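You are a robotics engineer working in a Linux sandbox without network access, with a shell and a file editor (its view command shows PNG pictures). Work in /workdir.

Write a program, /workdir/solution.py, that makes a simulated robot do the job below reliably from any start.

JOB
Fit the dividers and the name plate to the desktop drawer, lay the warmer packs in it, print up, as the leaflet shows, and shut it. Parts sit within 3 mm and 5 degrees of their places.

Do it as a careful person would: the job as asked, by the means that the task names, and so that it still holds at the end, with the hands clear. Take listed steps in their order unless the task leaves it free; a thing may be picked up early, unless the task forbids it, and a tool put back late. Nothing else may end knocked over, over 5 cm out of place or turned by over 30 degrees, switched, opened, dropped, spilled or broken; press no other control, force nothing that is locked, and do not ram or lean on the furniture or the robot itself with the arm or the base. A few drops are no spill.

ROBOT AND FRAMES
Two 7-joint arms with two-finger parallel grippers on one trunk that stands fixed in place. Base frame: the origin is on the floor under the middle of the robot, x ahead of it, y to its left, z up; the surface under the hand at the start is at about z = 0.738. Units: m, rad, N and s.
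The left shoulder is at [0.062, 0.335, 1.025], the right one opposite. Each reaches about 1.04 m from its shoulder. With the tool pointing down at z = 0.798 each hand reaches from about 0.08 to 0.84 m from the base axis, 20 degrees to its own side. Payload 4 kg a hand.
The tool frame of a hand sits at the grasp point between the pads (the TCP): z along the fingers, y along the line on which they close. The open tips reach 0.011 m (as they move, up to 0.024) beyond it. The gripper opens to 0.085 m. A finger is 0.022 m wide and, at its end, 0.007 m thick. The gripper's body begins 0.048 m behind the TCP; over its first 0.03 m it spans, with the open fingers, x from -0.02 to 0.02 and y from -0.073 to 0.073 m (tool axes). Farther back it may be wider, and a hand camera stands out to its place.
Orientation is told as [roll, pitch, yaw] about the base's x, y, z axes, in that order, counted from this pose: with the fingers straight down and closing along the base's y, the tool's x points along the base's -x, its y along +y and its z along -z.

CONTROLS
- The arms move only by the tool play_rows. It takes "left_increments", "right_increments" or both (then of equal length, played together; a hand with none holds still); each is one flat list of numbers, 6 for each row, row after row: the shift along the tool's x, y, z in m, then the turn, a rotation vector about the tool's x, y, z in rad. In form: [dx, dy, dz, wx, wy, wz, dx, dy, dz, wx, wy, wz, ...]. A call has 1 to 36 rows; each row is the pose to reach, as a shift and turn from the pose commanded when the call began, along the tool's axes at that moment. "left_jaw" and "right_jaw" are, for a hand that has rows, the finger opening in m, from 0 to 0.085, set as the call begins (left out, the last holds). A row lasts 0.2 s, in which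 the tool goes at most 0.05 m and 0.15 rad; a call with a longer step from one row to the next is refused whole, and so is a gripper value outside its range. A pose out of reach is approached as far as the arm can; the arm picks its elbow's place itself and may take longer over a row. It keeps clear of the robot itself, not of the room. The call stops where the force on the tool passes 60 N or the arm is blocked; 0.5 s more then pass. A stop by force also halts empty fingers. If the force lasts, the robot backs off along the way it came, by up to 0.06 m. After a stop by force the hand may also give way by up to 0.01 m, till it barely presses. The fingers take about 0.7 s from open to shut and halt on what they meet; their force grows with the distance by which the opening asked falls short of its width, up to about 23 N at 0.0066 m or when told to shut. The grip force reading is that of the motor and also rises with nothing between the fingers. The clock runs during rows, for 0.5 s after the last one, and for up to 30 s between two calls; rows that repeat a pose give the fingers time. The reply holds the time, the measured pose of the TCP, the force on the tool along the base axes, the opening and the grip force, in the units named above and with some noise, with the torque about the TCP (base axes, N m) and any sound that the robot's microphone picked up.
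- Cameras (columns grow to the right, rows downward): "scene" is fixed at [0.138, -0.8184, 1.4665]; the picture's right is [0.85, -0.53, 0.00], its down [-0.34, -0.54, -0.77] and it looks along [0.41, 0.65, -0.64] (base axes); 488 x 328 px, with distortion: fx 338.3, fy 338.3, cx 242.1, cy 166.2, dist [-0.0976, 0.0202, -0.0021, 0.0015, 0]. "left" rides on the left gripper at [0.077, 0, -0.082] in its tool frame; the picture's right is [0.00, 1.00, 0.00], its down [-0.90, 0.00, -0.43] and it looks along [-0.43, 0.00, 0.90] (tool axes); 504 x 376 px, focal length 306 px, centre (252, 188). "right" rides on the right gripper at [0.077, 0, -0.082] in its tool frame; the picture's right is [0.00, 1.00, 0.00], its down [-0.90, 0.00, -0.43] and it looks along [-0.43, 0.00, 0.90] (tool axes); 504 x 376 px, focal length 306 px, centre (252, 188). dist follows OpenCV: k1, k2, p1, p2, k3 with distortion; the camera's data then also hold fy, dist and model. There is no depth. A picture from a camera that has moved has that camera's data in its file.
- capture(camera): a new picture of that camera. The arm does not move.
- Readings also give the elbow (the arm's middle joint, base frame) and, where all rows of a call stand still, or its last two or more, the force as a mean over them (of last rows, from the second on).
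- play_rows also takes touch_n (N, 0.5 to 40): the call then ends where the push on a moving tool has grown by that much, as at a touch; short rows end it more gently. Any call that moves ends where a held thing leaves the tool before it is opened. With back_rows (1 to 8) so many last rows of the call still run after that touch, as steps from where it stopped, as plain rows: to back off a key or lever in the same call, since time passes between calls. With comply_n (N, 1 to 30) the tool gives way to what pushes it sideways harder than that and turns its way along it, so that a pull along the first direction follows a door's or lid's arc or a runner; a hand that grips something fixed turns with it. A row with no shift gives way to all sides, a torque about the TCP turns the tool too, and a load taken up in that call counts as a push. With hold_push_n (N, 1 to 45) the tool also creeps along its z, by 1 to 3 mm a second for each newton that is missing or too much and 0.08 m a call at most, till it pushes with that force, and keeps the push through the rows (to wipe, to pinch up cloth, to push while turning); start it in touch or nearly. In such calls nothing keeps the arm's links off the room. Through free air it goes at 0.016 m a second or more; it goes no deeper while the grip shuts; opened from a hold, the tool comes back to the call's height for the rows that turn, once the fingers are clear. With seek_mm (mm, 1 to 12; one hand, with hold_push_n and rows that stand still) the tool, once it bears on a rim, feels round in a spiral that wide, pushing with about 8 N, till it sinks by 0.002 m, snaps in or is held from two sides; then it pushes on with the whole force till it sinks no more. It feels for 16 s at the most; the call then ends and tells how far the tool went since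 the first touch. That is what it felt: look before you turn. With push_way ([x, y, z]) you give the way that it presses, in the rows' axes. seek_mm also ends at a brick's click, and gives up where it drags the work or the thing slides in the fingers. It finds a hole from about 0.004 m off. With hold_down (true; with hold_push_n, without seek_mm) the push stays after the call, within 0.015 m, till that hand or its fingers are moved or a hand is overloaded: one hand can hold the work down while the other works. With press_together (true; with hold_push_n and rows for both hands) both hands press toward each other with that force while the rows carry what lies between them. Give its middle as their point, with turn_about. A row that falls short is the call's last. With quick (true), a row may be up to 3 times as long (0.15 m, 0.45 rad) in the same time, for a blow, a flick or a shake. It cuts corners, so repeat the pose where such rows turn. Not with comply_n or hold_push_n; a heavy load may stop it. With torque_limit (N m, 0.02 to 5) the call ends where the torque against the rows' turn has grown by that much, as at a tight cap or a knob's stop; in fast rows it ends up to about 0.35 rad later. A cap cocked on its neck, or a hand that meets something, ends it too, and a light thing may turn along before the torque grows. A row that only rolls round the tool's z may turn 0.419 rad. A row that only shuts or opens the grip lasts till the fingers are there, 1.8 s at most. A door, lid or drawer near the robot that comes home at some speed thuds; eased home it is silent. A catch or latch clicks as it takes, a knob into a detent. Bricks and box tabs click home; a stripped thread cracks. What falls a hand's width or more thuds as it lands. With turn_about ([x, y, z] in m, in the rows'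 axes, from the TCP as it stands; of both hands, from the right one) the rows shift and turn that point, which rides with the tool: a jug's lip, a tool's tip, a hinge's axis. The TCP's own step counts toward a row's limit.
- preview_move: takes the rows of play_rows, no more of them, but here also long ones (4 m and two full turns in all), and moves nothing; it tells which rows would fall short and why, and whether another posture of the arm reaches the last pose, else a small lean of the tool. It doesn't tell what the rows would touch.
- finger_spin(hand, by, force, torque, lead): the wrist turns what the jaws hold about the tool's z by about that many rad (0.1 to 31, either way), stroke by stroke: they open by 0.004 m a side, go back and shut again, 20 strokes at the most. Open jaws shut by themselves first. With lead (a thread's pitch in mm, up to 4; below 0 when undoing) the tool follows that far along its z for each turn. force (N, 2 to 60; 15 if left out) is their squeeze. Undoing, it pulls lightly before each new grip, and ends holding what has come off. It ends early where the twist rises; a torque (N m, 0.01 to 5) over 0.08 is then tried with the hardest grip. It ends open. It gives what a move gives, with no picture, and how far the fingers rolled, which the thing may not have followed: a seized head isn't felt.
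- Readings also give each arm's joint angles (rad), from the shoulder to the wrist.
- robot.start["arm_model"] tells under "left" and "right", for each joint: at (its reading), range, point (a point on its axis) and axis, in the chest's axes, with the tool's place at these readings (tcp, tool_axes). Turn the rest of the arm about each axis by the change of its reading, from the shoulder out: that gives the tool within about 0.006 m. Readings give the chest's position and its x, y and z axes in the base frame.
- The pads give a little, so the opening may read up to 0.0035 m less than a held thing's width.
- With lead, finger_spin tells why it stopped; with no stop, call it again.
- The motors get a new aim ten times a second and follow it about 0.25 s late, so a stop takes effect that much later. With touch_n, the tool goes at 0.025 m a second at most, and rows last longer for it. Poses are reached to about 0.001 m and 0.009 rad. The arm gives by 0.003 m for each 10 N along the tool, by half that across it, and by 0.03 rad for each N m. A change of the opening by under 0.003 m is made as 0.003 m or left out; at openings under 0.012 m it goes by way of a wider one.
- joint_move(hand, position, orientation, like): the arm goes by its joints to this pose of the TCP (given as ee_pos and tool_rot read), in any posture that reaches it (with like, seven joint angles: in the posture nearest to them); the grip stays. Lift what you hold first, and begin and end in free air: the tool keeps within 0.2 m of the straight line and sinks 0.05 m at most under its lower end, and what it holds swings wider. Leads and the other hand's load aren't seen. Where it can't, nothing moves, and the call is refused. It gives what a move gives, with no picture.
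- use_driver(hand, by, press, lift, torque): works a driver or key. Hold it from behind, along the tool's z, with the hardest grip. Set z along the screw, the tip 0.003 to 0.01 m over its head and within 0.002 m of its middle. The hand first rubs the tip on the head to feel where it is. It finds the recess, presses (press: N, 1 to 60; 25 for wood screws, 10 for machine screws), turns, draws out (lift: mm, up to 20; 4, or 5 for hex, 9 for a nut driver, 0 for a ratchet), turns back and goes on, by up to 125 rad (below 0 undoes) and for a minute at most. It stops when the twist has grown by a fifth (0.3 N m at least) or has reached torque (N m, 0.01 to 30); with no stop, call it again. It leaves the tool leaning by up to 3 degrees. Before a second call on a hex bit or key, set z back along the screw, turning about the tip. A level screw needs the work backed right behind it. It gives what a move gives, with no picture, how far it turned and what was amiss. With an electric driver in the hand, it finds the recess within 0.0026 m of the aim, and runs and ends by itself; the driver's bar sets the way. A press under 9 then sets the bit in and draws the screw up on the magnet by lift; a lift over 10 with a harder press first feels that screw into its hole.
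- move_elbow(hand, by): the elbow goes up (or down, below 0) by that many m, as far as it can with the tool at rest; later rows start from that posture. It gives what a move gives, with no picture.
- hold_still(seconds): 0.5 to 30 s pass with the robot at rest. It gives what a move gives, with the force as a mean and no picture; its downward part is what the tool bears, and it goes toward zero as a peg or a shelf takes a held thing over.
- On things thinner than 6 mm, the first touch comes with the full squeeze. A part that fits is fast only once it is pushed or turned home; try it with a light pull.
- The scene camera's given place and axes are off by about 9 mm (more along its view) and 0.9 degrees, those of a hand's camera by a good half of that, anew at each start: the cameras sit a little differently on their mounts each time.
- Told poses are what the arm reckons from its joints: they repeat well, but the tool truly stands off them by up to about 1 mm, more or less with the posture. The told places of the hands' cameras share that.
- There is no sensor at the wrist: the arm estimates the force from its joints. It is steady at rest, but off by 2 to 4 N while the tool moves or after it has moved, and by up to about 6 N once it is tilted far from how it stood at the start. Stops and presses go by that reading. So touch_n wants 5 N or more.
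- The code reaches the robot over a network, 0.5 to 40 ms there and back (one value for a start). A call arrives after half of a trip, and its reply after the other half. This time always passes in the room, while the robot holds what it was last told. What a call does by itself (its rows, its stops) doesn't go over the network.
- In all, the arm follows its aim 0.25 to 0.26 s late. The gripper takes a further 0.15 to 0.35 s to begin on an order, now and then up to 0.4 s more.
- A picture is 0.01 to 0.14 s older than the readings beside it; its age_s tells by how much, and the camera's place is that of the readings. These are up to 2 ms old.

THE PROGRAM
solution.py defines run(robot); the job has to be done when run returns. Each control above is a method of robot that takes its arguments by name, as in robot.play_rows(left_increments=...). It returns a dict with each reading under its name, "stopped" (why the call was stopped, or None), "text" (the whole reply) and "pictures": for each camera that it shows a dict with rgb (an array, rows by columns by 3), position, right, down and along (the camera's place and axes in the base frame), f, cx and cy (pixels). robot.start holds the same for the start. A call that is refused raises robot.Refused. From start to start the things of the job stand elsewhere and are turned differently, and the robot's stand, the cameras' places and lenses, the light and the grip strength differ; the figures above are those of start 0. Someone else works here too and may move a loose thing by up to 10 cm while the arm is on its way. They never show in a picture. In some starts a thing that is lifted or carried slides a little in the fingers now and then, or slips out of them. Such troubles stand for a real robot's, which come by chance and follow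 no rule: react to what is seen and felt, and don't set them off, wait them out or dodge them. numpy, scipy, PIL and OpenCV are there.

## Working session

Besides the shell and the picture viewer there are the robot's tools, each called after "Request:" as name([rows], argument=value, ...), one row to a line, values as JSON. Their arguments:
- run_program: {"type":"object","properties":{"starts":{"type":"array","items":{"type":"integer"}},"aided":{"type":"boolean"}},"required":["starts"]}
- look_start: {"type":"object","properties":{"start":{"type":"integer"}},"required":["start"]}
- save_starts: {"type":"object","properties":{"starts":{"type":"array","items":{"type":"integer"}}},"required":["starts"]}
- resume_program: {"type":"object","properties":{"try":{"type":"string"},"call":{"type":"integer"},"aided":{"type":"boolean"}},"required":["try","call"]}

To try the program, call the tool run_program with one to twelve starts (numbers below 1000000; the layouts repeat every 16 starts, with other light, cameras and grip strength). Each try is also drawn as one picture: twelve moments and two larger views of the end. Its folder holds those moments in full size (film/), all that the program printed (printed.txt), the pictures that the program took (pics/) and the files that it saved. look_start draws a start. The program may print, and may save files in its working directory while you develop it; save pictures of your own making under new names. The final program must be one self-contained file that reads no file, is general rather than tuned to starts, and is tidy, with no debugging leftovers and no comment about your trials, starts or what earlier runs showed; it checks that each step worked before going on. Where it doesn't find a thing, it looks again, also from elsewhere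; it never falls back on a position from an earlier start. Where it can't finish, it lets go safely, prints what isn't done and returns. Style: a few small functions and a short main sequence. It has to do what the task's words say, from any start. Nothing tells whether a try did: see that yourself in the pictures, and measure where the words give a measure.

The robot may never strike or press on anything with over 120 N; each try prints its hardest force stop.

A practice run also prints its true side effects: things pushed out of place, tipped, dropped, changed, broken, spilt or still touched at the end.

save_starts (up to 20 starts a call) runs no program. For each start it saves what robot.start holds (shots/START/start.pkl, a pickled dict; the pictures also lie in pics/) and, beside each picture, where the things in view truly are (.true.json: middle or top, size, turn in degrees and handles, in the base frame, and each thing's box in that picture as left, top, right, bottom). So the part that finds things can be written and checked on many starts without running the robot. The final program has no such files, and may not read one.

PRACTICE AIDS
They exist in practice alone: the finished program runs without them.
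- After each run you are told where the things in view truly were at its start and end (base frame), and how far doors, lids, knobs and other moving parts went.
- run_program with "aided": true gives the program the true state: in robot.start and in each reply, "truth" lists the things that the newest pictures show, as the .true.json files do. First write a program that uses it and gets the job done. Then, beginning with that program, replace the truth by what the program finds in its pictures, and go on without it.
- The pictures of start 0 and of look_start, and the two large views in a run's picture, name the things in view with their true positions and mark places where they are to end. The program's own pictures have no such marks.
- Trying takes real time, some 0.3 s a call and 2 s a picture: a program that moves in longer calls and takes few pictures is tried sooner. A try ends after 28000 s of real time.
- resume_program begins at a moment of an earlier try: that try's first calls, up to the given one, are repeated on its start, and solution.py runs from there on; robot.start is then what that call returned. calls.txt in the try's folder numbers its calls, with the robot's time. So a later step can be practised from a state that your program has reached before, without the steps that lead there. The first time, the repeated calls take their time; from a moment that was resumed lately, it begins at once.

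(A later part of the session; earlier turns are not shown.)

View /workdir/my/c6.png

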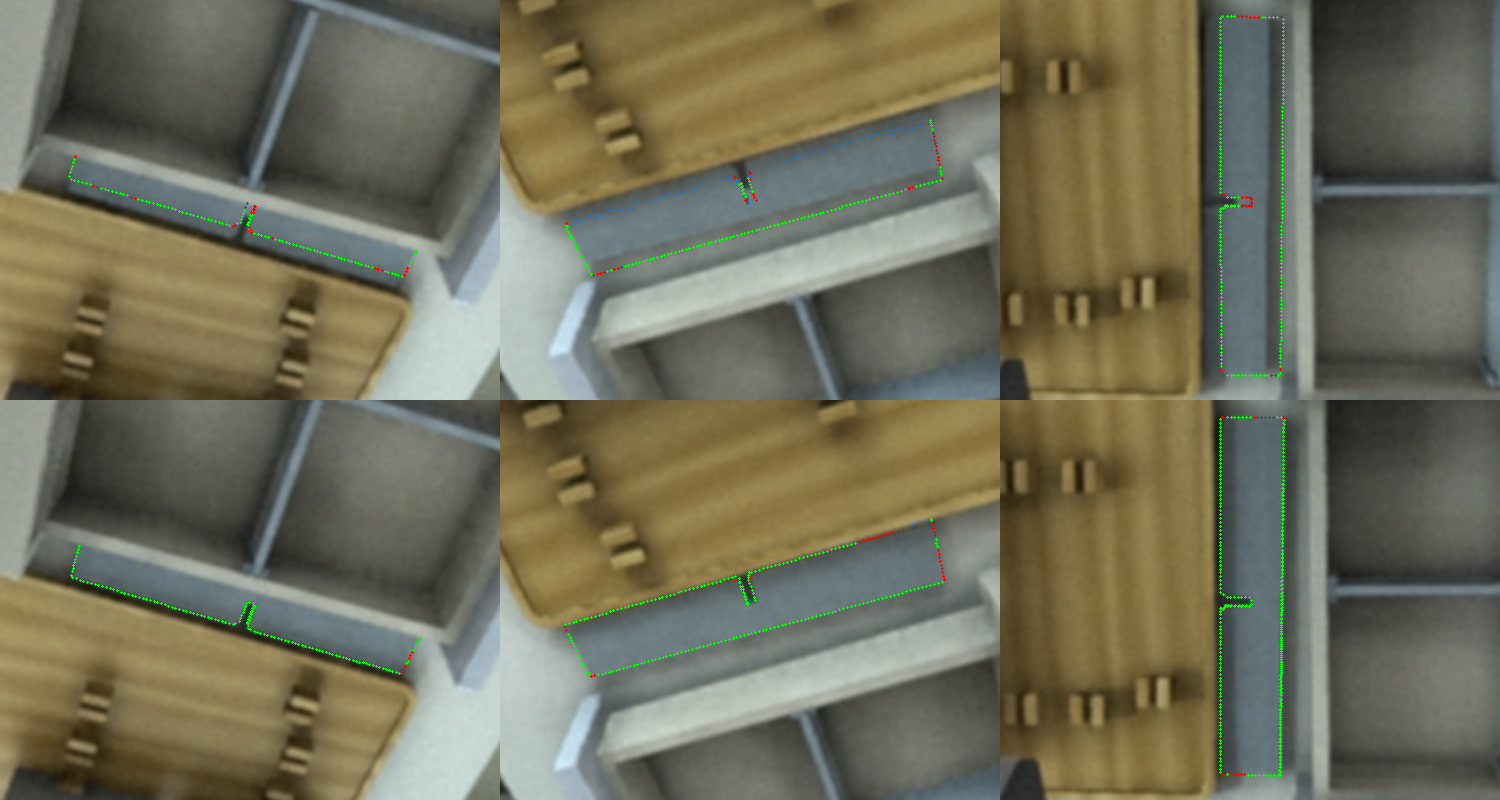

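```bash
cd /workdir && wc src/*.py && cat src/a_geometry.py src/b_vision.py
```

```text
  253  1510 10343 src/a_geometry.py
  314  2183 16852 src/b_vision.py
  162   875  7719 src/c_arm.py
  149   769  6828 src/d_job.py
   31   170  1319 src/dev.py
   70   398  3176 src/dev2.py
  152  1059  8484 src/e_take.py
  241  1415 11945 src/f_parts.py
  113   638  5517 src/g_packs.py
   64   220  2491 src/z_main.py
 1549  9237 74674 total
"""Fits the dividers and the name plate to the desktop drawer, fills it with the warmer packs and shuts it.

The order is the leaflet's: long divider, short dividers, foot packs (back row), hand packs (front row),
name plate, shut. Things are measured by fitting models of their edges to the hand cameras' pictures.
Poses are 4 x 4 matrices in the base frame; lengths are in m, angles in rad.
"""
import collections
import contextlib
import functools
import itertools

import cv2
import numpy as np
from scipy.optimize import least_squares
from scipy.spatial.transform import Rotation

PI = np.pi


class Trouble(Exception):
    """A step could not be done."""


class OutOfReach(Trouble):
    """A hand stopped short of its aim without having met anything."""


class NoRoom(Trouble):
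    """The fingers cannot get at a thing."""


# ---------------------------------------------------------------- poses

def shift(x=0.0, y=0.0, z=0.0):
    pose = np.eye(4)
    pose[:3, 3] = x, y, z
    return pose


def turn(x=0.0, y=0.0, z=0.0):
    pose = np.eye(4)
    pose[:3, :3] = Rotation.from_rotvec([x, y, z]).as_matrix()
    return pose


def from_six(six):
    """The pose, or poses, of a shift and a rotation vector."""
    six = np.asarray(six, float)
    pose = np.zeros(six.shape[:-1] + (4, 4))
    pose[..., :3, :3], pose[..., :3, 3], pose[..., 3, 3] = Rotation.from_rotvec(six[..., 3:]).as_matrix(), six[..., :3], 1
    return pose


def to_six(pose):
    return np.r_[pose[:3, 3], Rotation.from_matrix(pose[:3, :3]).as_rotvec()]


def between(a, b):
    """Pose b in the axes of pose a."""
    return np.linalg.solve(a, b)


def apply(pose, points):
    return np.asarray(points) @ pose[:3, :3].T + pose[:3, 3]


def heading(pose):
    return np.arctan2(pose[1, 0], pose[0, 0])


def wrap(angle):
    return (angle + PI) % (2 * PI) - PI


def level(pose):
    return shift(*pose[:3, 3]) @ turn(z=heading(pose))


def at_height(pose, z):
    return shift(z=z - pose[2, 3]) @ pose


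def gap(a, b):
    return np.linalg.norm(a[:2, 3] - b[:2, 3])


def span(reach, step):
    return np.arange(-round(reach / step), round(reach / step) + 1) * step


# ---------------------------------------------------------------- shapes

def box(x0, x1, y0, y1, z0, z1):
    return np.sort([[x0, y0, z0], [x1, y1, z1]], axis=0)


def box_edges(groups, step):
    """Points and directions along the real edges of a body made of boxes; each group is of one material."""
    boxes = np.array([b for group in groups for b in group])
    material = np.array([i + 1 for i, group in enumerate(groups) for _ in group])
    points, directions = [], []
    for (low, high), axis, corner in itertools.product(boxes, range(3), ((0, 0), (0, 1), (1, 0), (1, 1))):
        count = max(1, round((high[axis] - low[axis]) / step))
        across = [k for k in range(3) if k != axis]
        share = np.zeros((count, 3))
        share[:, axis], share[:, across] = (np.arange(count) + 0.5) / count, corner
        line = low + share * (high - low)
        around = []
        for side in ((1, 1), (1, -1), (-1, -1), (-1, 1)):
            probe = (line + 2e-5 * np.array(side) @ np.eye(3)[across])[:, None]
            around.append((((probe > boxes[:, 0]) & (probe < boxes[:, 1])).all(2) * material).max(1))
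        a, b, c, d = around
        real = ~((a == b) & (c == d) | (a == d) & (b == c)) & (np.min(around, 0) == 0)
        points += list(line[real])
        directions += [np.eye(3)[axis]] * real.sum()
    return np.array(points), np.array(directions)


class Shape:
    """Solid boxes, which hide what is behind them, and points on the edges that show in a picture."""

    def __init__(self, *groups, step=0.003, edges=None):
        self.boxes = np.array([b for group in groups for b in group])
        self.half = self.boxes[:, 1].max(0)
        self.step = step
        self.points, self.directions = box_edges(groups, step) if edges is None else edges


class Thing:
    def __init__(self, name, shape, pose):
        self.name, self.shape, self.pose = name, shape, pose


def placed(things):
    """The boxes of things that stand square to their frame."""
    return [np.sort(apply(thing.pose, b), 0) for thing in things for b in thing.shape.boxes]


def inside(points, things):
    """Whether any of the points lies within one of the things."""
    for thing in things:
        own, boxes = apply(np.linalg.inv(thing.pose), points)[:, None], thing.shape.boxes
        boxes = boxes[((own.max(0) > boxes[:, 0]) & (own.min(0) < boxes[:, 1])).all(1)]
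        if ((own > boxes[:, 0]) & (own < boxes[:, 1])).all(2).any():
            return True
    return False


NO_EDGES = (np.zeros((0, 3)), np.zeros((0, 3)))

# The drawer's frame: origin in the middle of its floor, x toward its back, z up.
INNER_X, INNER_Y, WALL, WALL_TOP = 0.0953, 0.1803, 0.0068, 0.034
FRONT_X, FRONT_TOP, GUIDE_TOP = -0.114, 0.0535, 0.031
GUIDES_Y = (-0.09, 0.0, 0.09)
HOLDER_Y, HOLDER_FLOOR, HOLDER_TOP = -0.120, 0.009, 0.030
HANDLE_X, HANDLE_Z, HANDLE_BAR = -0.134, 0.018, 0.008
TABLE_Z, TRAVEL, CASE_X, CASE_TOP = -0.017, 0.200, 0.098, 0.055


def drawer_shape(*parts):
    x, y = INNER_X, INNER_Y
    body, guides = [box(-x, x, -y, y, -0.005, 0)], []
    holder = [box(-0.1205, FRONT_X, HOLDER_Y - 0.034, HOLDER_Y + 0.034, 0.004, HOLDER_FLOOR)]
    for s in (1, -1):
        body += [box(-x - WALL, x + WALL, s * y, s * (y + WALL), -0.005, WALL_TOP),
                 box(s * x, s * (x + WALL), -y, y, -0.005, WALL_TOP)]
        for near, far in ((0.0024, 0.0059), (-0.0024, -0.0059)):
            guides += [box(near, far, s * y, s * (y - 0.0045), 0, GUIDE_TOP)]
            guides += [box(s * x, s * (x - 0.0045), g + near, g + far, 0, GUIDE_TOP) for g in GUIDES_Y]
        holder += [box(-0.1205, -0.1187, HOLDER_Y + s * 0.034, HOLDER_Y + s * 0.0265, 0.004, HOLDER_TOP),
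                   box(-0.1187, FRONT_X, HOLDER_Y + s * 0.034, HOLDER_Y + s * 0.031, 0.004, HOLDER_TOP)]
    return Shape(body, [box(FRONT_X, -x - WALL, -0.1975, 0.1975, -0.013, FRONT_TOP)], guides + placed(parts), holder)


def divider_boxes(length, slots, side):
    """A divider about its middle, with flared slots of half its height in its upper (1) or lower (-1) side."""
    boxes = [box(-length / 2, length / 2, -0.002, 0.002, 0, -side * 0.016)]
    for gap, low, high in ((0.0024, 0, 0.0135), (0.004, 0.0135, 0.016)):
        cuts = [-length / 2] + [s + d for s in slots for d in (-gap, gap)] + [length / 2]
        boxes += [box(a, b, -0.002, 0.002, side * low, side * high) for a, b in zip(cuts[::2], cuts[1::2])]
    return boxes


def pack_shape():
    """A pack about its middle, x toward the top of its print. It is measured by the printed diamond."""
    corners = np.array([(0.0191, 0, 0), (0, 0.0232, 0), (-0.0191, 0, 0), (0, -0.0232, 0)]) + DIAMOND
    sides = np.roll(corners, -1, 0) - corners
    points = corners + np.linspace(0.1, 0.9, 17)[:, None, None] * sides
    edges = points.reshape(-1, 3), np.tile(sides / np.linalg.norm(sides[0]), (17, 1))
    return Shape([box(-0.043, 0.043, -0.028, 0.028, -0.01, 0.01)], step=0.0015, edges=edges)


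def tray_boxes():
    """A tray about the middle of its foot."""
    x, y, rim = 0.1925, 0.09, 0.005
    return [box(-x, x, -y, y, 0, TRAY_FLOOR)] + [b for s in (1, -1) for b in (
        box(-x, x, s * y, s * (y - rim), 0, 0.01), box(s * x, s * (x - rim), -y, y, 0, 0.01))]


TRAY_FLOOR = 0.006
DIAMOND = np.array([0.0023, 0, 0.01])
DRAWER = drawer_shape()
CASE = Shape([box(0, 0.215, -0.2, 0.2, CASE_TOP - 0.0095, CASE_TOP)]
             + [box(0, 0.215, s * 0.2, s * 0.1905, TABLE_Z, CASE_TOP) for s in (1, -1)])
LONG = Shape(divider_boxes(0.359, GUIDES_Y, 1), step=0.002)
SHORT = Shape(divider_boxes(0.189, [0.0], -1), step=0.002)
PLATE = Shape([box(-0.03, 0.03, -0.0015, 0.0015, -0.018, 0.018)], step=0.001)
PACK = pack_shape()
TABLE = Shape([box(-1, 1, -1, 1, TABLE_Z - 0.3, TABLE_Z - 0.001)], edges=NO_EDGES)

# The stands of the divider tray, in the tray's frame.
STANDS = [Thing("long divider", LONG, shift(0, -0.06, 0.022))] + [
    Thing("short divider", SHORT, shift(-0.08, y, 0.022)) for y in (-0.025, 0.01, 0.045)] + [
    Thing("name plate", PLATE, shift(0.07, 0.03, 0.024) @ turn(z=PI / 2))]
FULL_TRAY = Shape(tray_boxes(), placed(STANDS))
BLOCKS = {LONG: (0.125, 0.139), SHORT: (0.0545, 0.0685), PLATE: (0, 0.02)}
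TRAY = Shape(tray_boxes() + [np.sort(apply(stand.pose, box(*BLOCKS[stand.shape], 0.0025, 0.0075, -0.018, -0.005) * (x, y, 1)), 0)
                             for stand in STANDS for x in (1, -1) for y in (1, -1)])

# Where things go, in the drawer's frame.
DIVIDER_SEATS = [Thing("long divider", LONG, shift(0, 0, 0.016) @ turn(z=PI / 2))] + [
    Thing("short divider", SHORT, shift(0, y, 0.016)) for y in GUIDES_Y[::-1]]
PACK_SEATS = [Thing(name, PACK, shift(x, y, 0.01)) for name, x in (("foot warmer pack", 0.0485), ("hand warmer pack", -0.0485))
              for y in (0.1355, 0.045, -0.045, -0.1355)]
PLATE_SEAT = Thing("name plate", PLATE, shift(-0.1163, HOLDER_Y, HOLDER_FLOOR + 0.018) @ turn(z=PI / 2))
DIVIDED_DRAWER = drawer_shape(*DIVIDER_SEATS)


def tip_reach(opening):
    """How far the fingertips reach beyond the TCP."""
    return np.sqrt(0.0571 ** 2 - (opening / 2 - 0.0053) ** 2) - 0.0327


@functools.cache
def hand_points(opening):
    """Points on the fingers, the gripper's body and its camera, in the tool's frame."""
    inner, tip = opening / 2, tip_reach(opening)
    profile = ((0, 0.007), (0.004, 0.008), (0.008, 0.011), (0.013, 0.013), (0.022, 0.013), (0.032, 0.013), (0.048, 0.028))
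    fingers = [(x, side * (inner + share * thick), tip - back) for back, thick in profile
               for x in span(0.0105, 0.0035) for side in (1, -1) for share in (0, 0.3, 0.65, 1)]
    body = [(x, y, z) for x, z, half in ((-0.02, -0.048, 0.073), (0.02, -0.048, 0.073), (-0.04, -0.08, 0.04), (0.095, -0.07, 0.045))
            for y in np.linspace(-half, half, 7)]
    return np.array(fingers + body)


def hand_shape(opening):
    inner, tip = opening / 2, tip_reach(opening)
    fingers = [b for s in (1, -1) for b in (
        box(-0.014, 0.014, s * (inner - 0.002), s * (inner + 0.016), tip - 0.04, tip + 0.003),
        box(-0.022, 0.022, s * (inner - 0.002), s * 0.075, -0.07, tip - 0.034))]
    return Shape(fingers + [box(-0.04, 0.04, -0.06, 0.06, -0.3, -0.05)], edges=NO_EDGES)


# ---------------------------------------------------------------- seeing

BINS = 12                                       # directions that edges are sorted into
ON_TABLE = (0.01, 0.01, 0.005, 0, 0, 0.05)      # how far a fit may shift and turn a thing, by its own axes
ANY_WAY = (0.01, 0.01, 0.01, 0.02, 0.02, 0.05)
LYING = (0.01, 0.01, 0.03, 0.02, 0.02, 0.05)
TUMBLED = (0.01, 0.01, 0.01, 0.1, 0.1, 0.1)
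SLIDING = (0.005, 0.005, 0.0003, 0, 0, 0.02)
ALONG_X = (0.005, 0, 0, 0, 0, 0)
IN_STAND = (0, 0.004, 0.0005, 0.05, 0, 0.04)
FLAT = (0.001, 0.001, 0.004, 0.01, 0.02, 0.005)
IN_SEAT = (0.0005, 0.0005, 0.002, 0.02, 0.01, 0.002)
IN_HAND = (0.005, 0.0005, 0.005, 0.01, 0.05, 0.005)
LOOSE_MOUNT = (0.006,) * 3 + (0.012,) * 3


class View:
    """A picture of a hand's camera. The arm holds the correction to the camera's told place."""

    def __init__(self, picture, arm, hands):
        self.arm, self.hands = arm, hands
        self.told = shift(*picture["position"])
        self.told[:3, :3] = Rotation.from_matrix(
            np.array([picture["right"], picture["down"], picture["along"]]).T).as_matrix()
        self.focal, self.centre = picture["f"], np.array([picture["cx"], picture["cy"]]) - 0.5
        rgb = np.asarray(picture["rgb"], np.float32)
        self.rgb = cv2.GaussianBlur(rgb * np.float32(140 / np.percentile(rgb, 80)), (0, 0), 0.6)
        self.size = np.array(rgb.shape[1::-1])

    @property
    def pose(self):
        return self.told @ self.arm.mount

    def pixels(self, seen):
        """Pixels of points that are given in the camera's axes."""
        return seen[..., :2] / np.maximum(seen[..., 2:], 1e-3) * self.focal + self.centre

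    def project(self, points):
        return self.pixels(apply(np.linalg.inv(self.pose), points))

    def on_plane(self, pixels, z):
        """Where the rays through these pixels meet the level plane at height z."""
        rays = np.c_[(np.atleast_2d(pixels) - self.centre) / self.focal, np.ones(len(np.atleast_2d(pixels)))]
        rays, eye = rays @ self.pose[:3, :3].T, self.pose[:3, 3]
        return eye + rays * (z - eye[2]) / np.minimum(rays[:, 2:], -1e-3)

    def frames(self, pixels, margin=6):
        return ((pixels > margin) & (pixels < self.size - 1 - margin)).all(-1)

    def shows(self, points, things):
        """Which points lie in the picture and behind none of the things or hands."""
        shown = self.frames(self.project(points))
        for thing in list(things) + self.hands:
            back = np.linalg.inv(thing.pose)
            start = apply(back, points[shown])[:, None]
            ray = apply(back, self.pose[:3, 3]) - start + 1e-12
            a = (thing.shape.boxes[:, 0] + 1e-5 - start) / ray
            b = (thing.shape.boxes[:, 1] - 1e-5 - start) / ray
            enter, leave = np.minimum(a, b).max(2), np.maximum(a, b).min(2)
            shown[shown] = ~((leave > np.maximum(enter, 0)) & (enter < 1)).any(1)
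        return shown

    def sample(self, pixels):
        grid = pixels.reshape(len(pixels), -1, 2).astype(np.float32)
        colours = cv2.remap(self.rgb, grid, None, cv2.INTER_CUBIC, borderMode=cv2.BORDER_REPLICATE)
        return colours.reshape(pixels.shape[:-1] + (3,))

    def edges(self):
        """For each direction, how surely (0 to 1) an edge runs that way through each pixel."""
        smooth = cv2.GaussianBlur(np.log(self.rgb + 30), (0, 0), 0.7)
        gx, gy = (cv2.Sobel(smooth, cv2.CV_32F, *order) / 8 for order in ((1, 0), (0, 1)))
        xx, yy, xy = (cv2.GaussianBlur(p.sum(2), (0, 0), 0.7) for p in (gx * gx, gy * gy, gx * gy))
        strength = np.hypot(xx - yy, 2 * xy) ** 0.75
        strength = strength / (strength + 0.03 ** 1.5)
        across = np.arctan2(2 * xy, xx - yy) / 2
        return [strength * np.sin(across - k * PI / BINS) ** 16 for k in range(BINS)]

    def ignore(self, things):
        """Wipes out the edges of things that are known, so that they mislead no search."""
        keep = np.ones(self.rgb.shape[:2], np.uint8)
        for thing in things:
            _, pixels, run = outline(self, thing, things)
            cv2.polylines(keep, np.int32(np.rint(np.stack([pixels - run / 2, pixels + run / 2], 1))), False, 0, 3)
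        self.edges = [edges * (0.25 + 0.75 * np.float32(keep)) for edges in self.edges]

    def edge_maps(self, slack):
        """The edges, widened by slack pixels. The border stands for all that is out of the picture."""
        disc = cv2.getStructuringElement(cv2.MORPH_ELLIPSE, (2 * slack + 1,) * 2)
        maps = np.array([cv2.GaussianBlur(cv2.dilate(edges, disc), (0, 0), 0.3 + slack / 2) for edges in self.edges])
        maps[:, [0, -1]] = maps[:, :, [0, -1]] = 0.2
        return maps


def outline(view, thing, others):
    """The thing's edge points that show in the view: their numbers, pixels and directions there."""
    points = apply(thing.pose, thing.shape.points)
    index = np.flatnonzero(view.shows(points, [thing, *others]))
    pixels = view.project(points[index])
    run = view.project(points[index] + thing.shape.step * thing.shape.directions[index] @ thing.pose[:3, :3].T)
    return index, pixels, run - pixels


def match_edges(view, thing, others, reach):
    """Looks across the thing's edges for edges in the picture, within reach pixels.

    Gives the model's points, the pixels found, the normals there and weights (0 where none was found).
    """
    index, pixels, run = outline(view, thing, others)
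    length = np.linalg.norm(run, axis=1, keepdims=True) + 1e-9
    along = run / length
    normal = along[:, ::-1] * [1, -1]
    aside = abs(normal @ pixels.T - (normal * pixels).sum(1, keepdims=True))
    ahead = abs(along @ pixels.T - (along * pixels).sum(1, keepdims=True))
    alone = ~((aside > 0.7) & (aside < 2.2) & (ahead < 0.6 * length) & (abs(along @ along.T) > 0.9)).any(1)
    index, pixels, along, normal = index[alone], pixels[alone], along[alone], normal[alone]
    if not len(index):
        return np.zeros((0, 3)), pixels, normal, np.zeros(0)
    offsets = span(reach + 1.5, 0.5)
    grid = (pixels[:, None, None] + offsets[:, None, None] * normal[:, None, None]
            + span(2, 1)[:, None] * along[:, None, None])
    profile = view.sample(grid).mean(2)
    slope = np.linalg.norm(profile[:, 4:] - profile[:, :-4], axis=2)
    if thing.shape is PACK:                     # only the step into the dark diamond counts, in linear light
        light = 70 * (np.maximum(profile.max(2), 0) / 160) ** 2.5
        slope = light[:, :-4] - light[:, 4:]
    before, here, after, offsets = slope[:, :-2], slope[:, 1:-1], slope[:, 2:], offsets[3:-3]
    merit = ((here >= before) & (here > after)) * np.minimum(here, 40) * np.exp(-0.5 * (offsets / reach) ** 2)
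    best = np.arange(len(index)), merit.argmax(1)
    found = merit[best] > 5
    fine = 0.25 * (before - after)[best] / np.minimum((before - 2 * here + after)[best], -1e-6)
    offset = np.where(found, offsets[best[1]] + fine, 0)
    return thing.shape.points[index], pixels + offset[:, None] * normal, normal, found * np.minimum(here[best] / 20, 1)


def edge_equations(view, pose, points, found, normal):
    """The misfit in pixels, and how it changes with the thing's pose and with the camera's mount."""
    relative = between(view.pose, pose)
    seen = apply(relative, points)
    pull = view.focal / seen[:, 2:] * np.c_[normal, -(normal * seen[:, :2]).sum(1) / seen[:, 2]]
    own = pull @ relative[:3, :3]
    return (((view.pixels(seen) - found) * normal).sum(1),
            np.c_[own, np.cross(points, own), -pull, -np.cross(seen, pull)])


def fit(thing, views, freedom, others=(), reaches=(4, 2.5, 1.5), arm=None):
    """Moves the thing till its edges lie on the pictures'; if an arm is given, its camera's mount too.

    Gives the share of the thing's edges in view that were found.
    """
    scale = np.r_[freedom, LOOSE_MOUNT if arm else np.zeros(6)]
    moved = np.zeros(12)
    for reach in reaches:
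        matches = [match_edges(view, thing, others, reach) for view in views]
        weight = np.concatenate([m[3] for m in matches])
        if len(weight) < 12:
            return 0.0
        for tolerance in np.geomspace(reach, reach / 4, 5):
            parts = [edge_equations(view, thing.pose, *m[:3]) for view, m in zip(views, matches)]
            misfit, slopes = np.concatenate([p[0] for p in parts]), np.vstack([p[1] for p in parts]) * scale
            weighted = slopes.T * (weight ** 2 / (1 + (misfit / tolerance) ** 2))
            step = -np.linalg.solve(weighted @ slopes + np.eye(12), weighted @ misfit + moved)
            moved += step
            thing.pose = thing.pose @ from_six((step * scale)[:6])
            if arm:
                arm.mount = arm.mount @ from_six((step * scale)[6:])
    return float(np.mean((weight > 0) & (abs(misfit) < 1)))


def scan(thing, view, poses, slack, others=(), count=160):
    """For each of many poses, how well (0 to 1) the thing's edges would lie on edges of the picture."""
    maps = view.edge_maps(slack)
    index, pixels, run = outline(view, thing, others)
    if not len(index):
        return np.zeros(len(poses))
    cell, crowd = np.unique(pixels // 6 @ [1, 1000], return_inverse=True, return_counts=True)[1:]
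    worth = np.cumsum(np.minimum(np.linalg.norm(run, axis=1), 12 / crowd[cell]))
    index = index[np.searchsorted(worth, (np.arange(count) + 0.5) / count * worth[-1])]
    points = thing.shape.points[index]
    ends = np.c_[np.r_[points, points + 0.002 * thing.shape.directions[index]], np.ones(2 * count)].T
    scores = []
    for chunk in np.array_split(np.linalg.inv(view.pose) @ poses, 1 + len(poses) // 1000):
        x, y, z = (chunk[:, :3].reshape(-1, 4) @ ends).astype(np.float32).reshape(len(chunk), 3, -1).swapaxes(0, 1)
        zoom = float(view.focal) / np.maximum(z, 1e-3)
        (u, u_next), (v, v_next) = np.split(x * zoom, 2, 1), np.split(y * zoom, 2, 1)
        direction = np.rint(np.arctan2(v_next - v, u_next - u) * (BINS / PI)).astype(int) % BINS
        column, row = (np.clip(np.rint(w + float(middle)), 0, int(size) - 1).astype(int)
                       for w, middle, size in zip((u, v), view.centre, view.size))
        scores.append(maps[direction, row, column].mean(1))
    return np.concatenate(scores)


def search(thing, views, extent, freedom, others=()):
    """Seeks the thing within extent (shifts and turns, by its own axes), from coarse to fine, then fits it.

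    Gives the share of its edges that were found.
    """
    extent, random = np.array(extent, float), np.random.default_rng(0)
    pixel = min(np.linalg.norm(between(view.pose, thing.pose)[:3, 3]) / view.focal for view in views)
    half = thing.shape.half
    unit = pixel / np.r_[1, 1, 1, np.sqrt(half @ half - half ** 2)] * (extent > 0)
    slack = 2
    while np.prod(1 + 2 * np.round(extent / (2 * slack * unit + 1e-9))) > 150000:
        slack += 1
    axes = [span(reach, 2 * slack * step + 1e-9) for reach, step in zip(extent, unit)]
    trials = np.stack(np.meshgrid(*axes), -1).reshape(-1, 6)
    while True:
        poses = thing.pose @ from_six(trials)
        scores = sum(scan(thing, view, poses, slack, others, 120 if len(poses) > 9000 else 300) for view in views)
        order = np.argsort(0.01 * len(views) * ((trials / (extent + 1e-9)) ** 4).sum(1) - scores)
        if slack == 0:
            break
        kept = trials[order[:30 * slack]]
        trials = np.r_[kept, np.resize(kept, (4000, 6)) + random.normal(0, 0.7 * slack, (4000, 6)) * unit]
        slack = slack * 2 // 3
    thing.pose = poses[order[0]]
    return fit(thing, views, freedom, others, (7, 4, 2, 1.5) if thing.shape is PACK else (2.5, 1.5, 1.5))


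def align_ends(part, views, reach, others=()):
    """Shifts a part along its length, of which only its ends and slots tell, till these lie on edges."""
    offsets, merit = span(reach, 0.00025), 0
    for view in views:
        index, pixels, run = outline(view, part, others)
        across = part.shape.directions[index, 0] == 0
        if across.any():
            length = np.linalg.norm(run[across], axis=1) + 1e-9
            normal = run[across, ::-1] * [1, -1] / length[:, None]
            spots = view.project(apply(part.pose, part.shape.points[index[across]] + offsets[:, None, None] * [1, 0, 0]))
            step = np.linalg.norm(view.sample(spots + 0.7 * normal) - view.sample(spots - 0.7 * normal), axis=2)
            merit = merit + step ** 2 / (step ** 2 + 12 ** 2) @ length
    part.pose = part.pose @ shift(offsets[np.argmax((merit + 1) * (1 - 0.3 * (offsets / reach) ** 2))])


def calibrate(arm, thing, views, others):
    """Finds how the arm's camera sits on its mount, and the thing's pose, from views from several sides."""
    points, seen = thing.shape.points[::20], []
    for view in views:
        alone = Thing(thing.name, thing.shape, thing.pose)
        search(alone, [view], (0.02, 0.02, 0.02, 0, 0, 0.03), ANY_WAY, others)
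        shown = points[view.shows(apply(alone.pose, points), others)]
        seen.append((shown, view.project(apply(alone.pose, shown))))

    def misfit(change):
        arm.mount, pose = from_six(change[:6]), thing.pose @ shift(*change[6:9]) @ turn(z=change[9])
        return np.concatenate([(view.project(apply(pose, shown)) - pixels).ravel()
                               for view, (shown, pixels) in zip(views, seen)] + [change[:6] / LOOSE_MOUNT])

    change = least_squares(misfit, np.zeros(10), loss="soft_l1", x_scale=0.01).x
    arm.mount, thing.pose = from_six(change[:6]), thing.pose @ shift(*change[6:9]) @ turn(z=change[9])
    return fit(thing, views, ON_TABLE, others, (3, 3, 2, 2, 1.5), arm)


def print_at(view, pose, xs, ys):
    """The colours on a grid over a pack's top."""
    grid = np.stack(np.meshgrid(xs, ys, [PACK.half[2]], indexing="ij"), -1)[:, :, 0]
    return view.sample(view.project(apply(pose, grid)))


def read_print(pack, view):
    """Tells the pack's kind by its colour, and its ends apart by the dark and light bands printed near them."""
    def bands(pose):
        light = np.log(print_at(view, pose, (-0.0305, -0.0278, 0.0278, 0.0305), span(0.02, 0.001)).sum(2).mean(1) + 30)
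        return light @ [1, -1, -1, 1]

    pack.pose = max((pack.pose, pack.pose @ shift(2 * DIAMOND[0]) @ turn(z=PI)), key=bands)
    red, green, _ = np.median(print_at(view, pack.pose, (-0.016, -0.012, 0.016, 0.02), (-0.02, -0.016, 0.016, 0.02)), (0, 1))
    pack.name = "foot warmer pack" if red > green else "hand warmer pack"


def diamonds(view, z):
    """How much each pixel looks like the middle of a pack's purple diamond that lies at about height z."""
    size = 0.01 * view.focal / (view.pose[2, 3] - z)
    tint = np.float32(np.log(view.rgb + 25) @ [1, -2, 1])
    return cv2.GaussianBlur(tint, (0, 0), size) - cv2.GaussianBlur(tint, (0, 0), 2 * size)


def find_packs(view, z):
    """The packs in the view whose tops are at about height z."""
    purple, packs = diamonds(view, z), []
    for row, column in np.argwhere((purple == cv2.dilate(purple, np.ones((41, 41)))) & (purple > 0.06)):
        pack = Thing("pack", PACK, shift(*view.on_plane((column, row), z)[0]) @ shift(*-DIAMOND))
        if view.frames(np.array([column, row]), 16) and (
                search(pack, [view], (0.008, 0.008, 0, 0, 0, PI / 2), LYING) > 0.6 or purple[row, column] > 0.1):
            read_print(pack, view)
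            packs.append(pack)
    return packs


@functools.cache
def lettering():
    """The name on the plate, at four pixels to the millimetre."""
    sheet = np.zeros((48, 184), np.float32)
    for letter, left, right in zip("WARMERS", (4, 30, 55, 80, 111, 135, 161), (36, 55, 80, 111, 133, 160, 179)):
        glyph = cv2.putText(np.zeros((120, 140), np.uint8), letter, (10, 100), cv2.FONT_HERSHEY_TRIPLEX, 4, 255, 7)
        x, y, w, h = cv2.boundingRect(glyph)
        sheet[12:36, left:right] -= cv2.resize(glyph[y:y + h, x:x + w], (right - left, 24), interpolation=cv2.INTER_AREA)
    return cv2.GaussianBlur(sheet, (0, 0), 2)


def read_name(view, pose):
    """How well (up to 1) the name shows, upright and within 2 mm of where it would be on a plate in this pose."""
    side = np.sign(between(pose, view.pose)[1, 3])
    z, x = np.meshgrid(-span(0.008, 0.00025), -side * span(0.025, 0.00025), indexing="ij")
    face = view.sample(view.project(apply(pose, np.stack([x, np.full_like(x, side * PLATE.half[1]), z], -1))))
    return float(cv2.matchTemplate(face[:, :, 1].copy(), lettering(), cv2.TM_CCOEFF_NORMED).max())


def likeness(part, pose, view, others):
    """How well the view shows the part in this pose, with its slots or its name the right way up."""
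    edges = scan(Thing(part.name, part.shape, pose), view, pose[None], 0, others, 600)[0]
    return (edges + read_name(view, pose)) / 2 if part.shape is PLATE else edges
```

```bash
cd /workdir && cat src/c_arm.py src/d_job.py
```

```text
# ---------------------------------------------------------------- moving

DOWN = turn(y=PI)                               # the tool with its fingers down, at yaw 0
CAMERA_TILT = 0.4425
CAMERA = shift(0.077, 0, -0.082) @ turn(y=-CAMERA_TILT) @ turn(z=PI / 2)
WIDE = 0.085
WRIST, UPPER_ARM = 0.31, 0.42                   # from the TCP to the wrist, and from the shoulder to the elbow
ARM_LENGTH = 0.722                              # the most that is asked from the shoulder to the wrist


def yaw_and_lean(tool):
    """Splits a tool's orientation into a turn about the vertical (0 to 2 pi) and a lean."""
    axis = np.cross([0, 0, -1], tool[:3, 2])
    size = np.linalg.norm(axis)
    lean = axis / (size + 1e-12) * np.arctan2(size, -tool[2, 2])
    return heading(turn(*-lean) @ tool @ DOWN) % (2 * PI), lean


def path(start, end, speed, spin=None):
    """Rows from start to end that ease in and out. The yaw never passes 0, near which the wrist's range ends."""
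    (yaw, lean), (last_yaw, last_lean) = yaw_and_lean(start), yaw_and_lean(end)
    spin = last_yaw - yaw if spin is None else spin
    way = end[:3, 3] - start[:3, 3]
    rows = max(np.linalg.norm(way) / (0.2 * speed), (abs(spin) + np.linalg.norm(last_lean - lean)) / 0.14)
    count = int(np.ceil(rows)) + (2 if rows > 0.3 else 0)
    steps = np.minimum(np.minimum(np.arange(count), np.arange(count)[::-1]) + 1, 3) if count else np.ones(1)
    return [shift(*(start[:3, 3] + s * way)) @ turn(*(lean + s * (last_lean - lean))) @ turn(z=yaw + s * spin) @ DOWN
            for s in np.cumsum(steps) / steps.sum()]


def viewpoint(point, distance, yaw, slant):
    """The tool pose whose camera looks down at the point, slanted toward yaw."""
    return shift(*point) @ turn(z=yaw) @ turn(y=-slant) @ DOWN @ turn(z=PI / 2) @ shift(z=-distance) @ np.linalg.inv(CAMERA)


class Arm:
    """One arm with its camera. It keeps the pose last commanded (aim), from which rows are counted."""

    def __init__(self, robot, side, readings):
        self.robot, self.side, self.readings = robot, side, readings
        self.sign = 1 if side == "left" else -1
        self.mount = np.eye(4)
        self.aim = self.pose
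        self.load = None
        model = robot.start["arm_model"][side]
        self.shoulder = np.add(robot.start["chest position"], model["point"][1])
        self.wrist_sign = np.sign(np.dot(model["axis"][6], model["tool_axes"][2]))

    def read(self, name, side=None):
        return np.array(self.readings[f"{side or self.side}_{name}"], float)

    def pose_of(self, side):
        roll, pitch, yaw = self.read("tool_rot", side)
        return shift(*self.read("ee_pos", side)) @ turn(z=yaw) @ turn(y=pitch) @ turn(x=roll) @ DOWN

    @property
    def pose(self):
        return self.pose_of(self.side)

    def hand_of(self, side):
        return Thing("hand", hand_shape(float(self.read("opening", side))), self.pose_of(side))

    @property
    def hand(self):
        return self.hand_of(self.side)

    def reaches(self, tool, spare=0.0):
        return 0.28 < np.linalg.norm(apply(tool, [0, 0, -WRIST]) - self.shoulder) < ARM_LENGTH - spare

    def at_ease(self, tool):
        """Whether the arm gets there without its elbow passing over the shoulder, which would wind it up."""
        return self.reaches(tool, 0.01) and np.linalg.norm(apply(tool, [0, 0, -WRIST]) - self.shoulder - [0, 0, UPPER_ARM]) > 0.39

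    def leant(self, tool, point, angle):
        """The tool pose, tipped about the point so that the wrist comes nearer to the shoulder."""
        axis = np.cross(np.subtract(point, self.shoulder), [0, 0, 1])
        return shift(*point) @ turn(*(angle * axis / np.linalg.norm(axis))) @ np.linalg.inv(shift(*point)) @ tool

    def play(self, poses, jaw=None, **options):
        """Plays the poses as rows. Tells whether all of them were played."""
        for first in range(0, len(poses), 36):
            chunk = poses[first:first + 36]
            order = {f"{self.side}_increments": [float(v) for p in chunk for v in to_six(between(self.aim, p))]}
            if jaw is not None:
                order[f"{self.side}_jaw"] = float(np.clip(jaw, 0, WIDE))
            reply = self.robot.play_rows(**order, **options)
            self.readings.update(reply)
            if reply["stopped"] or "out of reach" in reply["text"]:
                self.aim = self.pose
                if "left the tool" in reply["text"]:
                    self.forget_load()
                    raise Trouble("it slipped out of the fingers")
                return False
            self.aim = chunk[-1]
        return True

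    def slide(self, target, speed=0.05, **options):
        """A straight move that may touch something."""
        return self.play(path(self.aim, target, speed), **options)

    def move(self, target, speed=0.22, jaw=None):
        """A straight move through free air, checked against the measured pose."""
        for _ in range(4):
            self.play(path(self.aim, target, speed) + [target], jaw)
            miss = to_six(between(target, self.pose))
            if np.linalg.norm(miss[:3]) < 0.0015 and np.linalg.norm(miss[3:]) < 0.013:
                self.aim = self.aim @ from_six(0.3 * to_six(between(self.aim, self.pose)))
                return
            self.aim = self.pose
            if self.readings["stopped"]:
                raise Trouble(f"the {self.side} hand meets something")
        raise OutOfReach(f"the {self.side} hand does not get to {np.round(target[:3, 3], 3)}")

    def approach(self, target):
        """A slow move between things, which is to touch none of them."""
        if not self.slide(target, 0.025, touch_n=8):
            raise Trouble(f"the {self.side} fingers meet something")

    def rise(self, z, **options):
        if self.aim[2, 3] < z - 0.002:
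            self.move(at_height(self.aim, z), **options)

    def travel(self, target, clear, **options):
        """Goes to the target without coming lower on the way across than the height clear."""
        self.rise(clear)
        self.move(at_height(target, max(clear, target[2, 3])), **options)
        if target[2, 3] < clear:
            self.move(target, **options)

    def grip(self, opening):
        """Sets the fingers, waits for them and gives their opening."""
        self.play([self.aim] * 3, opening)
        return float(self.read("opening"))

    def forget_load(self):
        """Notes where the held thing was when it left the fingers."""
        if self.load:
            self.load.thing.pose, self.load = self.pose @ np.linalg.inv(self.load.hold), None

    def release(self, opening):
        self.forget_load()
        return self.grip(opening)

    def unwind(self):
        """Turns the hand till its camera is on the far side, which is the middle of the wrist's range."""
        spin = PI - yaw_and_lean(self.aim)[0]
        spin = min((spin, spin - 2 * PI, spin + 2 * PI),
                   key=lambda s: abs(self.read("joint angles")[6] - self.wrist_sign * s))
        self.play(path(self.aim, shift(*self.aim[:3, 3]) @ turn(z=PI) @ DOWN, 0.2, spin))

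    def look_at(self, point, distance, yaw, slant, clear):
        """A view of the point, from as near to the given viewpoint as the arm gets."""
        tools = [self.leant(viewpoint(point, distance, yaw, slant), point, lean) for lean in sorted(span(0.88, 0.04), key=abs)]
        with contextlib.suppress(OutOfReach):
            self.travel(next(filter(self.at_ease, tools), tools[0]), clear, jaw=WIDE)
        return self.look()

    def look(self):
        picture = self.robot.capture(camera=self.side)["pictures"][self.side]
        return View(picture, self, [self.hand_of("left"), self.hand_of("right")])


# ---------------------------------------------------------------- the drawer

class Bench:
    """The two arms, and what is known of the things before them."""

    def __init__(self, robot):
        readings = dict(robot.start)
        self.left, self.right = Arm(robot, "left", readings), Arm(robot, "right", readings)
        self.drawer, self.case = Thing("drawer", DRAWER, None), Thing("case", CASE, None)
        self.tray = Thing("tray", TRAY, None)
        self.waiting, self.packs, self.fitted = STANDS, [], []
        self.loose = None

    def height(self, z):
        """The height in the base frame of a level in the drawer's frame."""
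        return self.drawer.pose[2, 3] + z

    @property
    def opening(self):
        return np.clip(between(self.drawer.pose, self.case.pose)[0, 3] - CASE_X + TRAVEL, 0, TRAVEL)

    def align_case(self):
        self.case.pose = self.drawer.pose @ shift(between(self.drawer.pose, self.case.pose)[0, 3])

    def contents(self):
        """The case and all that has been put in the drawer, where they now are."""
        return [self.case] + [Thing(t.name, t.shape, self.drawer.pose @ t.pose) for t in self.fitted]

    def tick_off(self, seat):
        self.fitted.append(seat)
        self.loose = None

    def place_tray(self, pose):
        self.tray.pose = pose
        self.waiting = [Thing(t.name, t.shape, pose @ t.pose) for t in STANDS[len(STANDS) - len(self.waiting):]]

    def other(self, arm):
        return self.right if arm is self.left else self.left

    def known(self):
        return [self.drawer, self.tray] + self.contents() + self.waiting

    def obstacles(self):
        return self.known() + self.packs + [Thing("table", TABLE, self.drawer.pose)]

    def view_drawer(self, arm, point, distance, yaw=PI, slant=0.0):
        """A view of a point that is given in the drawer's frame."""
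        return arm.look_at(apply(self.drawer.pose, point), distance, heading(self.drawer.pose) + yaw, slant, self.height(0.11))

    def look_round(self, arm, thing, distance):
        point = between(self.drawer.pose, thing.pose)[:3, 3] * [1, 1, 0] + [0, 0, 0.02]
        return [self.view_drawer(arm, point, distance, yaw, slant)
                for yaw, slant in ((0.6 * PI, 0.4), (1.4 * PI, 0.4), (PI, -0.1))]


def park(arm, speed=0.22):
    rest = shift(0.45, 0.44 * arm.sign, arm.shoulder[2]) @ turn(z=PI) @ DOWN
    if not np.allclose(arm.aim, rest, atol=0.02):
        arm.rise(arm.shoulder[2] - 0.08, speed=speed)
        with contextlib.suppress(OutOfReach):
            arm.move(rest, speed)


def find_drawer(bench):
    arm, drawer, case = bench.right, bench.drawer, bench.case
    for x, y in ((0.55, 0.03), (0.5, -0.1), (0.5, 0.2), (0.62, 0.0)):
        drawer.pose = shift(x, y, 0.756)
        view = arm.look_at(drawer.pose[:3, 3], 0.45, PI, 0, 0)
        case.pose = drawer.pose @ shift(CASE_X - 0.04)
        share = search(drawer, [view], (0.12, 0.2, 0.01, 0, 0, 0.5), ON_TABLE, [case])
        note("drawer", share, drawer.pose)
        if share > 0.55:
            case.pose = drawer.pose @ shift(CASE_X - 0.07)
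            search(case, [view], (0.08, 0, 0, 0, 0, 0), ALONG_X)
            return view
    raise Trouble("the drawer is not to be seen")


def calibrate_on_drawer(bench, arm, views):
    """Looks at the drawer from several sides, which tells both its place and the camera's on the hand."""
    near = 0.05 * arm.sign
    for farther, enough in ((0.0, 0.78), (-0.04, 0.6)):
        views = views + [bench.view_drawer(arm, (-0.015, y, 0.02), distance + farther, yaw, slant)
                         for y, distance, yaw, slant in ((0, 0.31, PI, -0.4), (0, 0.28, PI, 0.35),
                                                         (near - 0.09, 0.25, 1.5 * PI, CAMERA_TILT),
                                                         (near + 0.09, 0.25, 0.5 * PI, CAMERA_TILT))]
        for _ in range(2):
            share = calibrate(arm, bench.drawer, views, [bench.case])
            bench.align_case()
            search(bench.case, views, (0.02, 0, 0, 0, 0, 0), ALONG_X, [bench.drawer])
        note("calibrated", arm.side, share, arm.mount, bench.drawer.pose, bench.opening)
        if share > enough:
            return
    raise Trouble(f"the {arm.side} camera's views of the drawer do not agree")


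def measure_drawer(bench, views, others=()):
    """Brings the drawer's pose up to date: it slides at a light touch."""
    kept, slid = (Thing("drawer", bench.drawer.shape, bench.drawer.pose) for _ in range(2))
    others = bench.contents() + list(others)
    shares = fit(kept, views, SLIDING, others), search(slid, views, (0.015, 0.002, 0, 0, 0, 0), SLIDING, others) - 0.05
    note("measure drawer", views[0].arm.side, np.array(shares), between(bench.drawer.pose, kept.pose), between(bench.drawer.pose, slid.pose))
    if max(shares) > 0.5:
        bench.drawer.pose = (kept, slid)[np.argmax(shares)].pose


def look_over(bench, arm, others=()):
    """Measures the drawer and its case from above."""
    view = bench.view_drawer(arm, (FRONT_X + bench.opening / 2, 0, 0.03), 0.3, slant=-0.1)
    measure_drawer(bench, [view], others)
    bench.align_case()
    fit(bench.case, [view], ALONG_X, [bench.drawer])
    note("opening", bench.opening)
    return view


def slide_drawer(bench, opening):
    """Takes the drawer by its handle and eases it to one of its stops, so that the catch cannot snatch it."""
    def handle(way, back=0.0):
        return (bench.drawer.pose @ shift(HANDLE_X + way, 0, HANDLE_Z) @ turn(y=-0.5) @ turn(z=arm.sign * PI / 2) @ DOWN
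                @ shift(z=0.008 - back - tip_reach(HANDLE_BAR)))

    way = bench.opening - opening
    if abs(way) < 0.0018:
        return
    arm = bench.left if apply(bench.drawer.pose, (-0.3, 0, 0))[1] < 0 else bench.right
    park(bench.other(arm))
    arm.travel(handle(0, 0.03), bench.height(0.11), jaw=0.016)
    arm.approach(handle(0))
    if abs(arm.grip(0) - HANDLE_BAR) > 0.004:
        raise Trouble("the handle is not in the fingers")
    if abs(way) > 0.025:
        arm.slide(handle(way - np.sign(way) * 0.025), 0.025, touch_n=40)
    for beyond in np.arange(-0.001, 0.014, 0.0015):
        arm.slide(handle(way + np.sign(way) * beyond), 0.008)
        moved, force = np.array([arm.pose[:3, 3] - handle(0)[:3, 3], arm.read("ft_force")]) @ bench.drawer.pose[:3, 0]
        note("slide", moved, way, force)
        if -np.sign(way) * force > (6 if abs(moved) > abs(way) - 0.0015 else 42) or abs(moved) > abs(way) + 0.004:
            break
    arm.slide(handle(moved), 0.008)
    arm.grip(0.016)
    arm.slide(handle(moved, 0.03), 0.03)
    bench.drawer.pose = bench.drawer.pose @ shift(moved)
    look_over(bench, arm)
    park(arm)
    if abs(bench.opening - opening) > 0.0018:
        raise Trouble("the drawer does not go all the way")
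```

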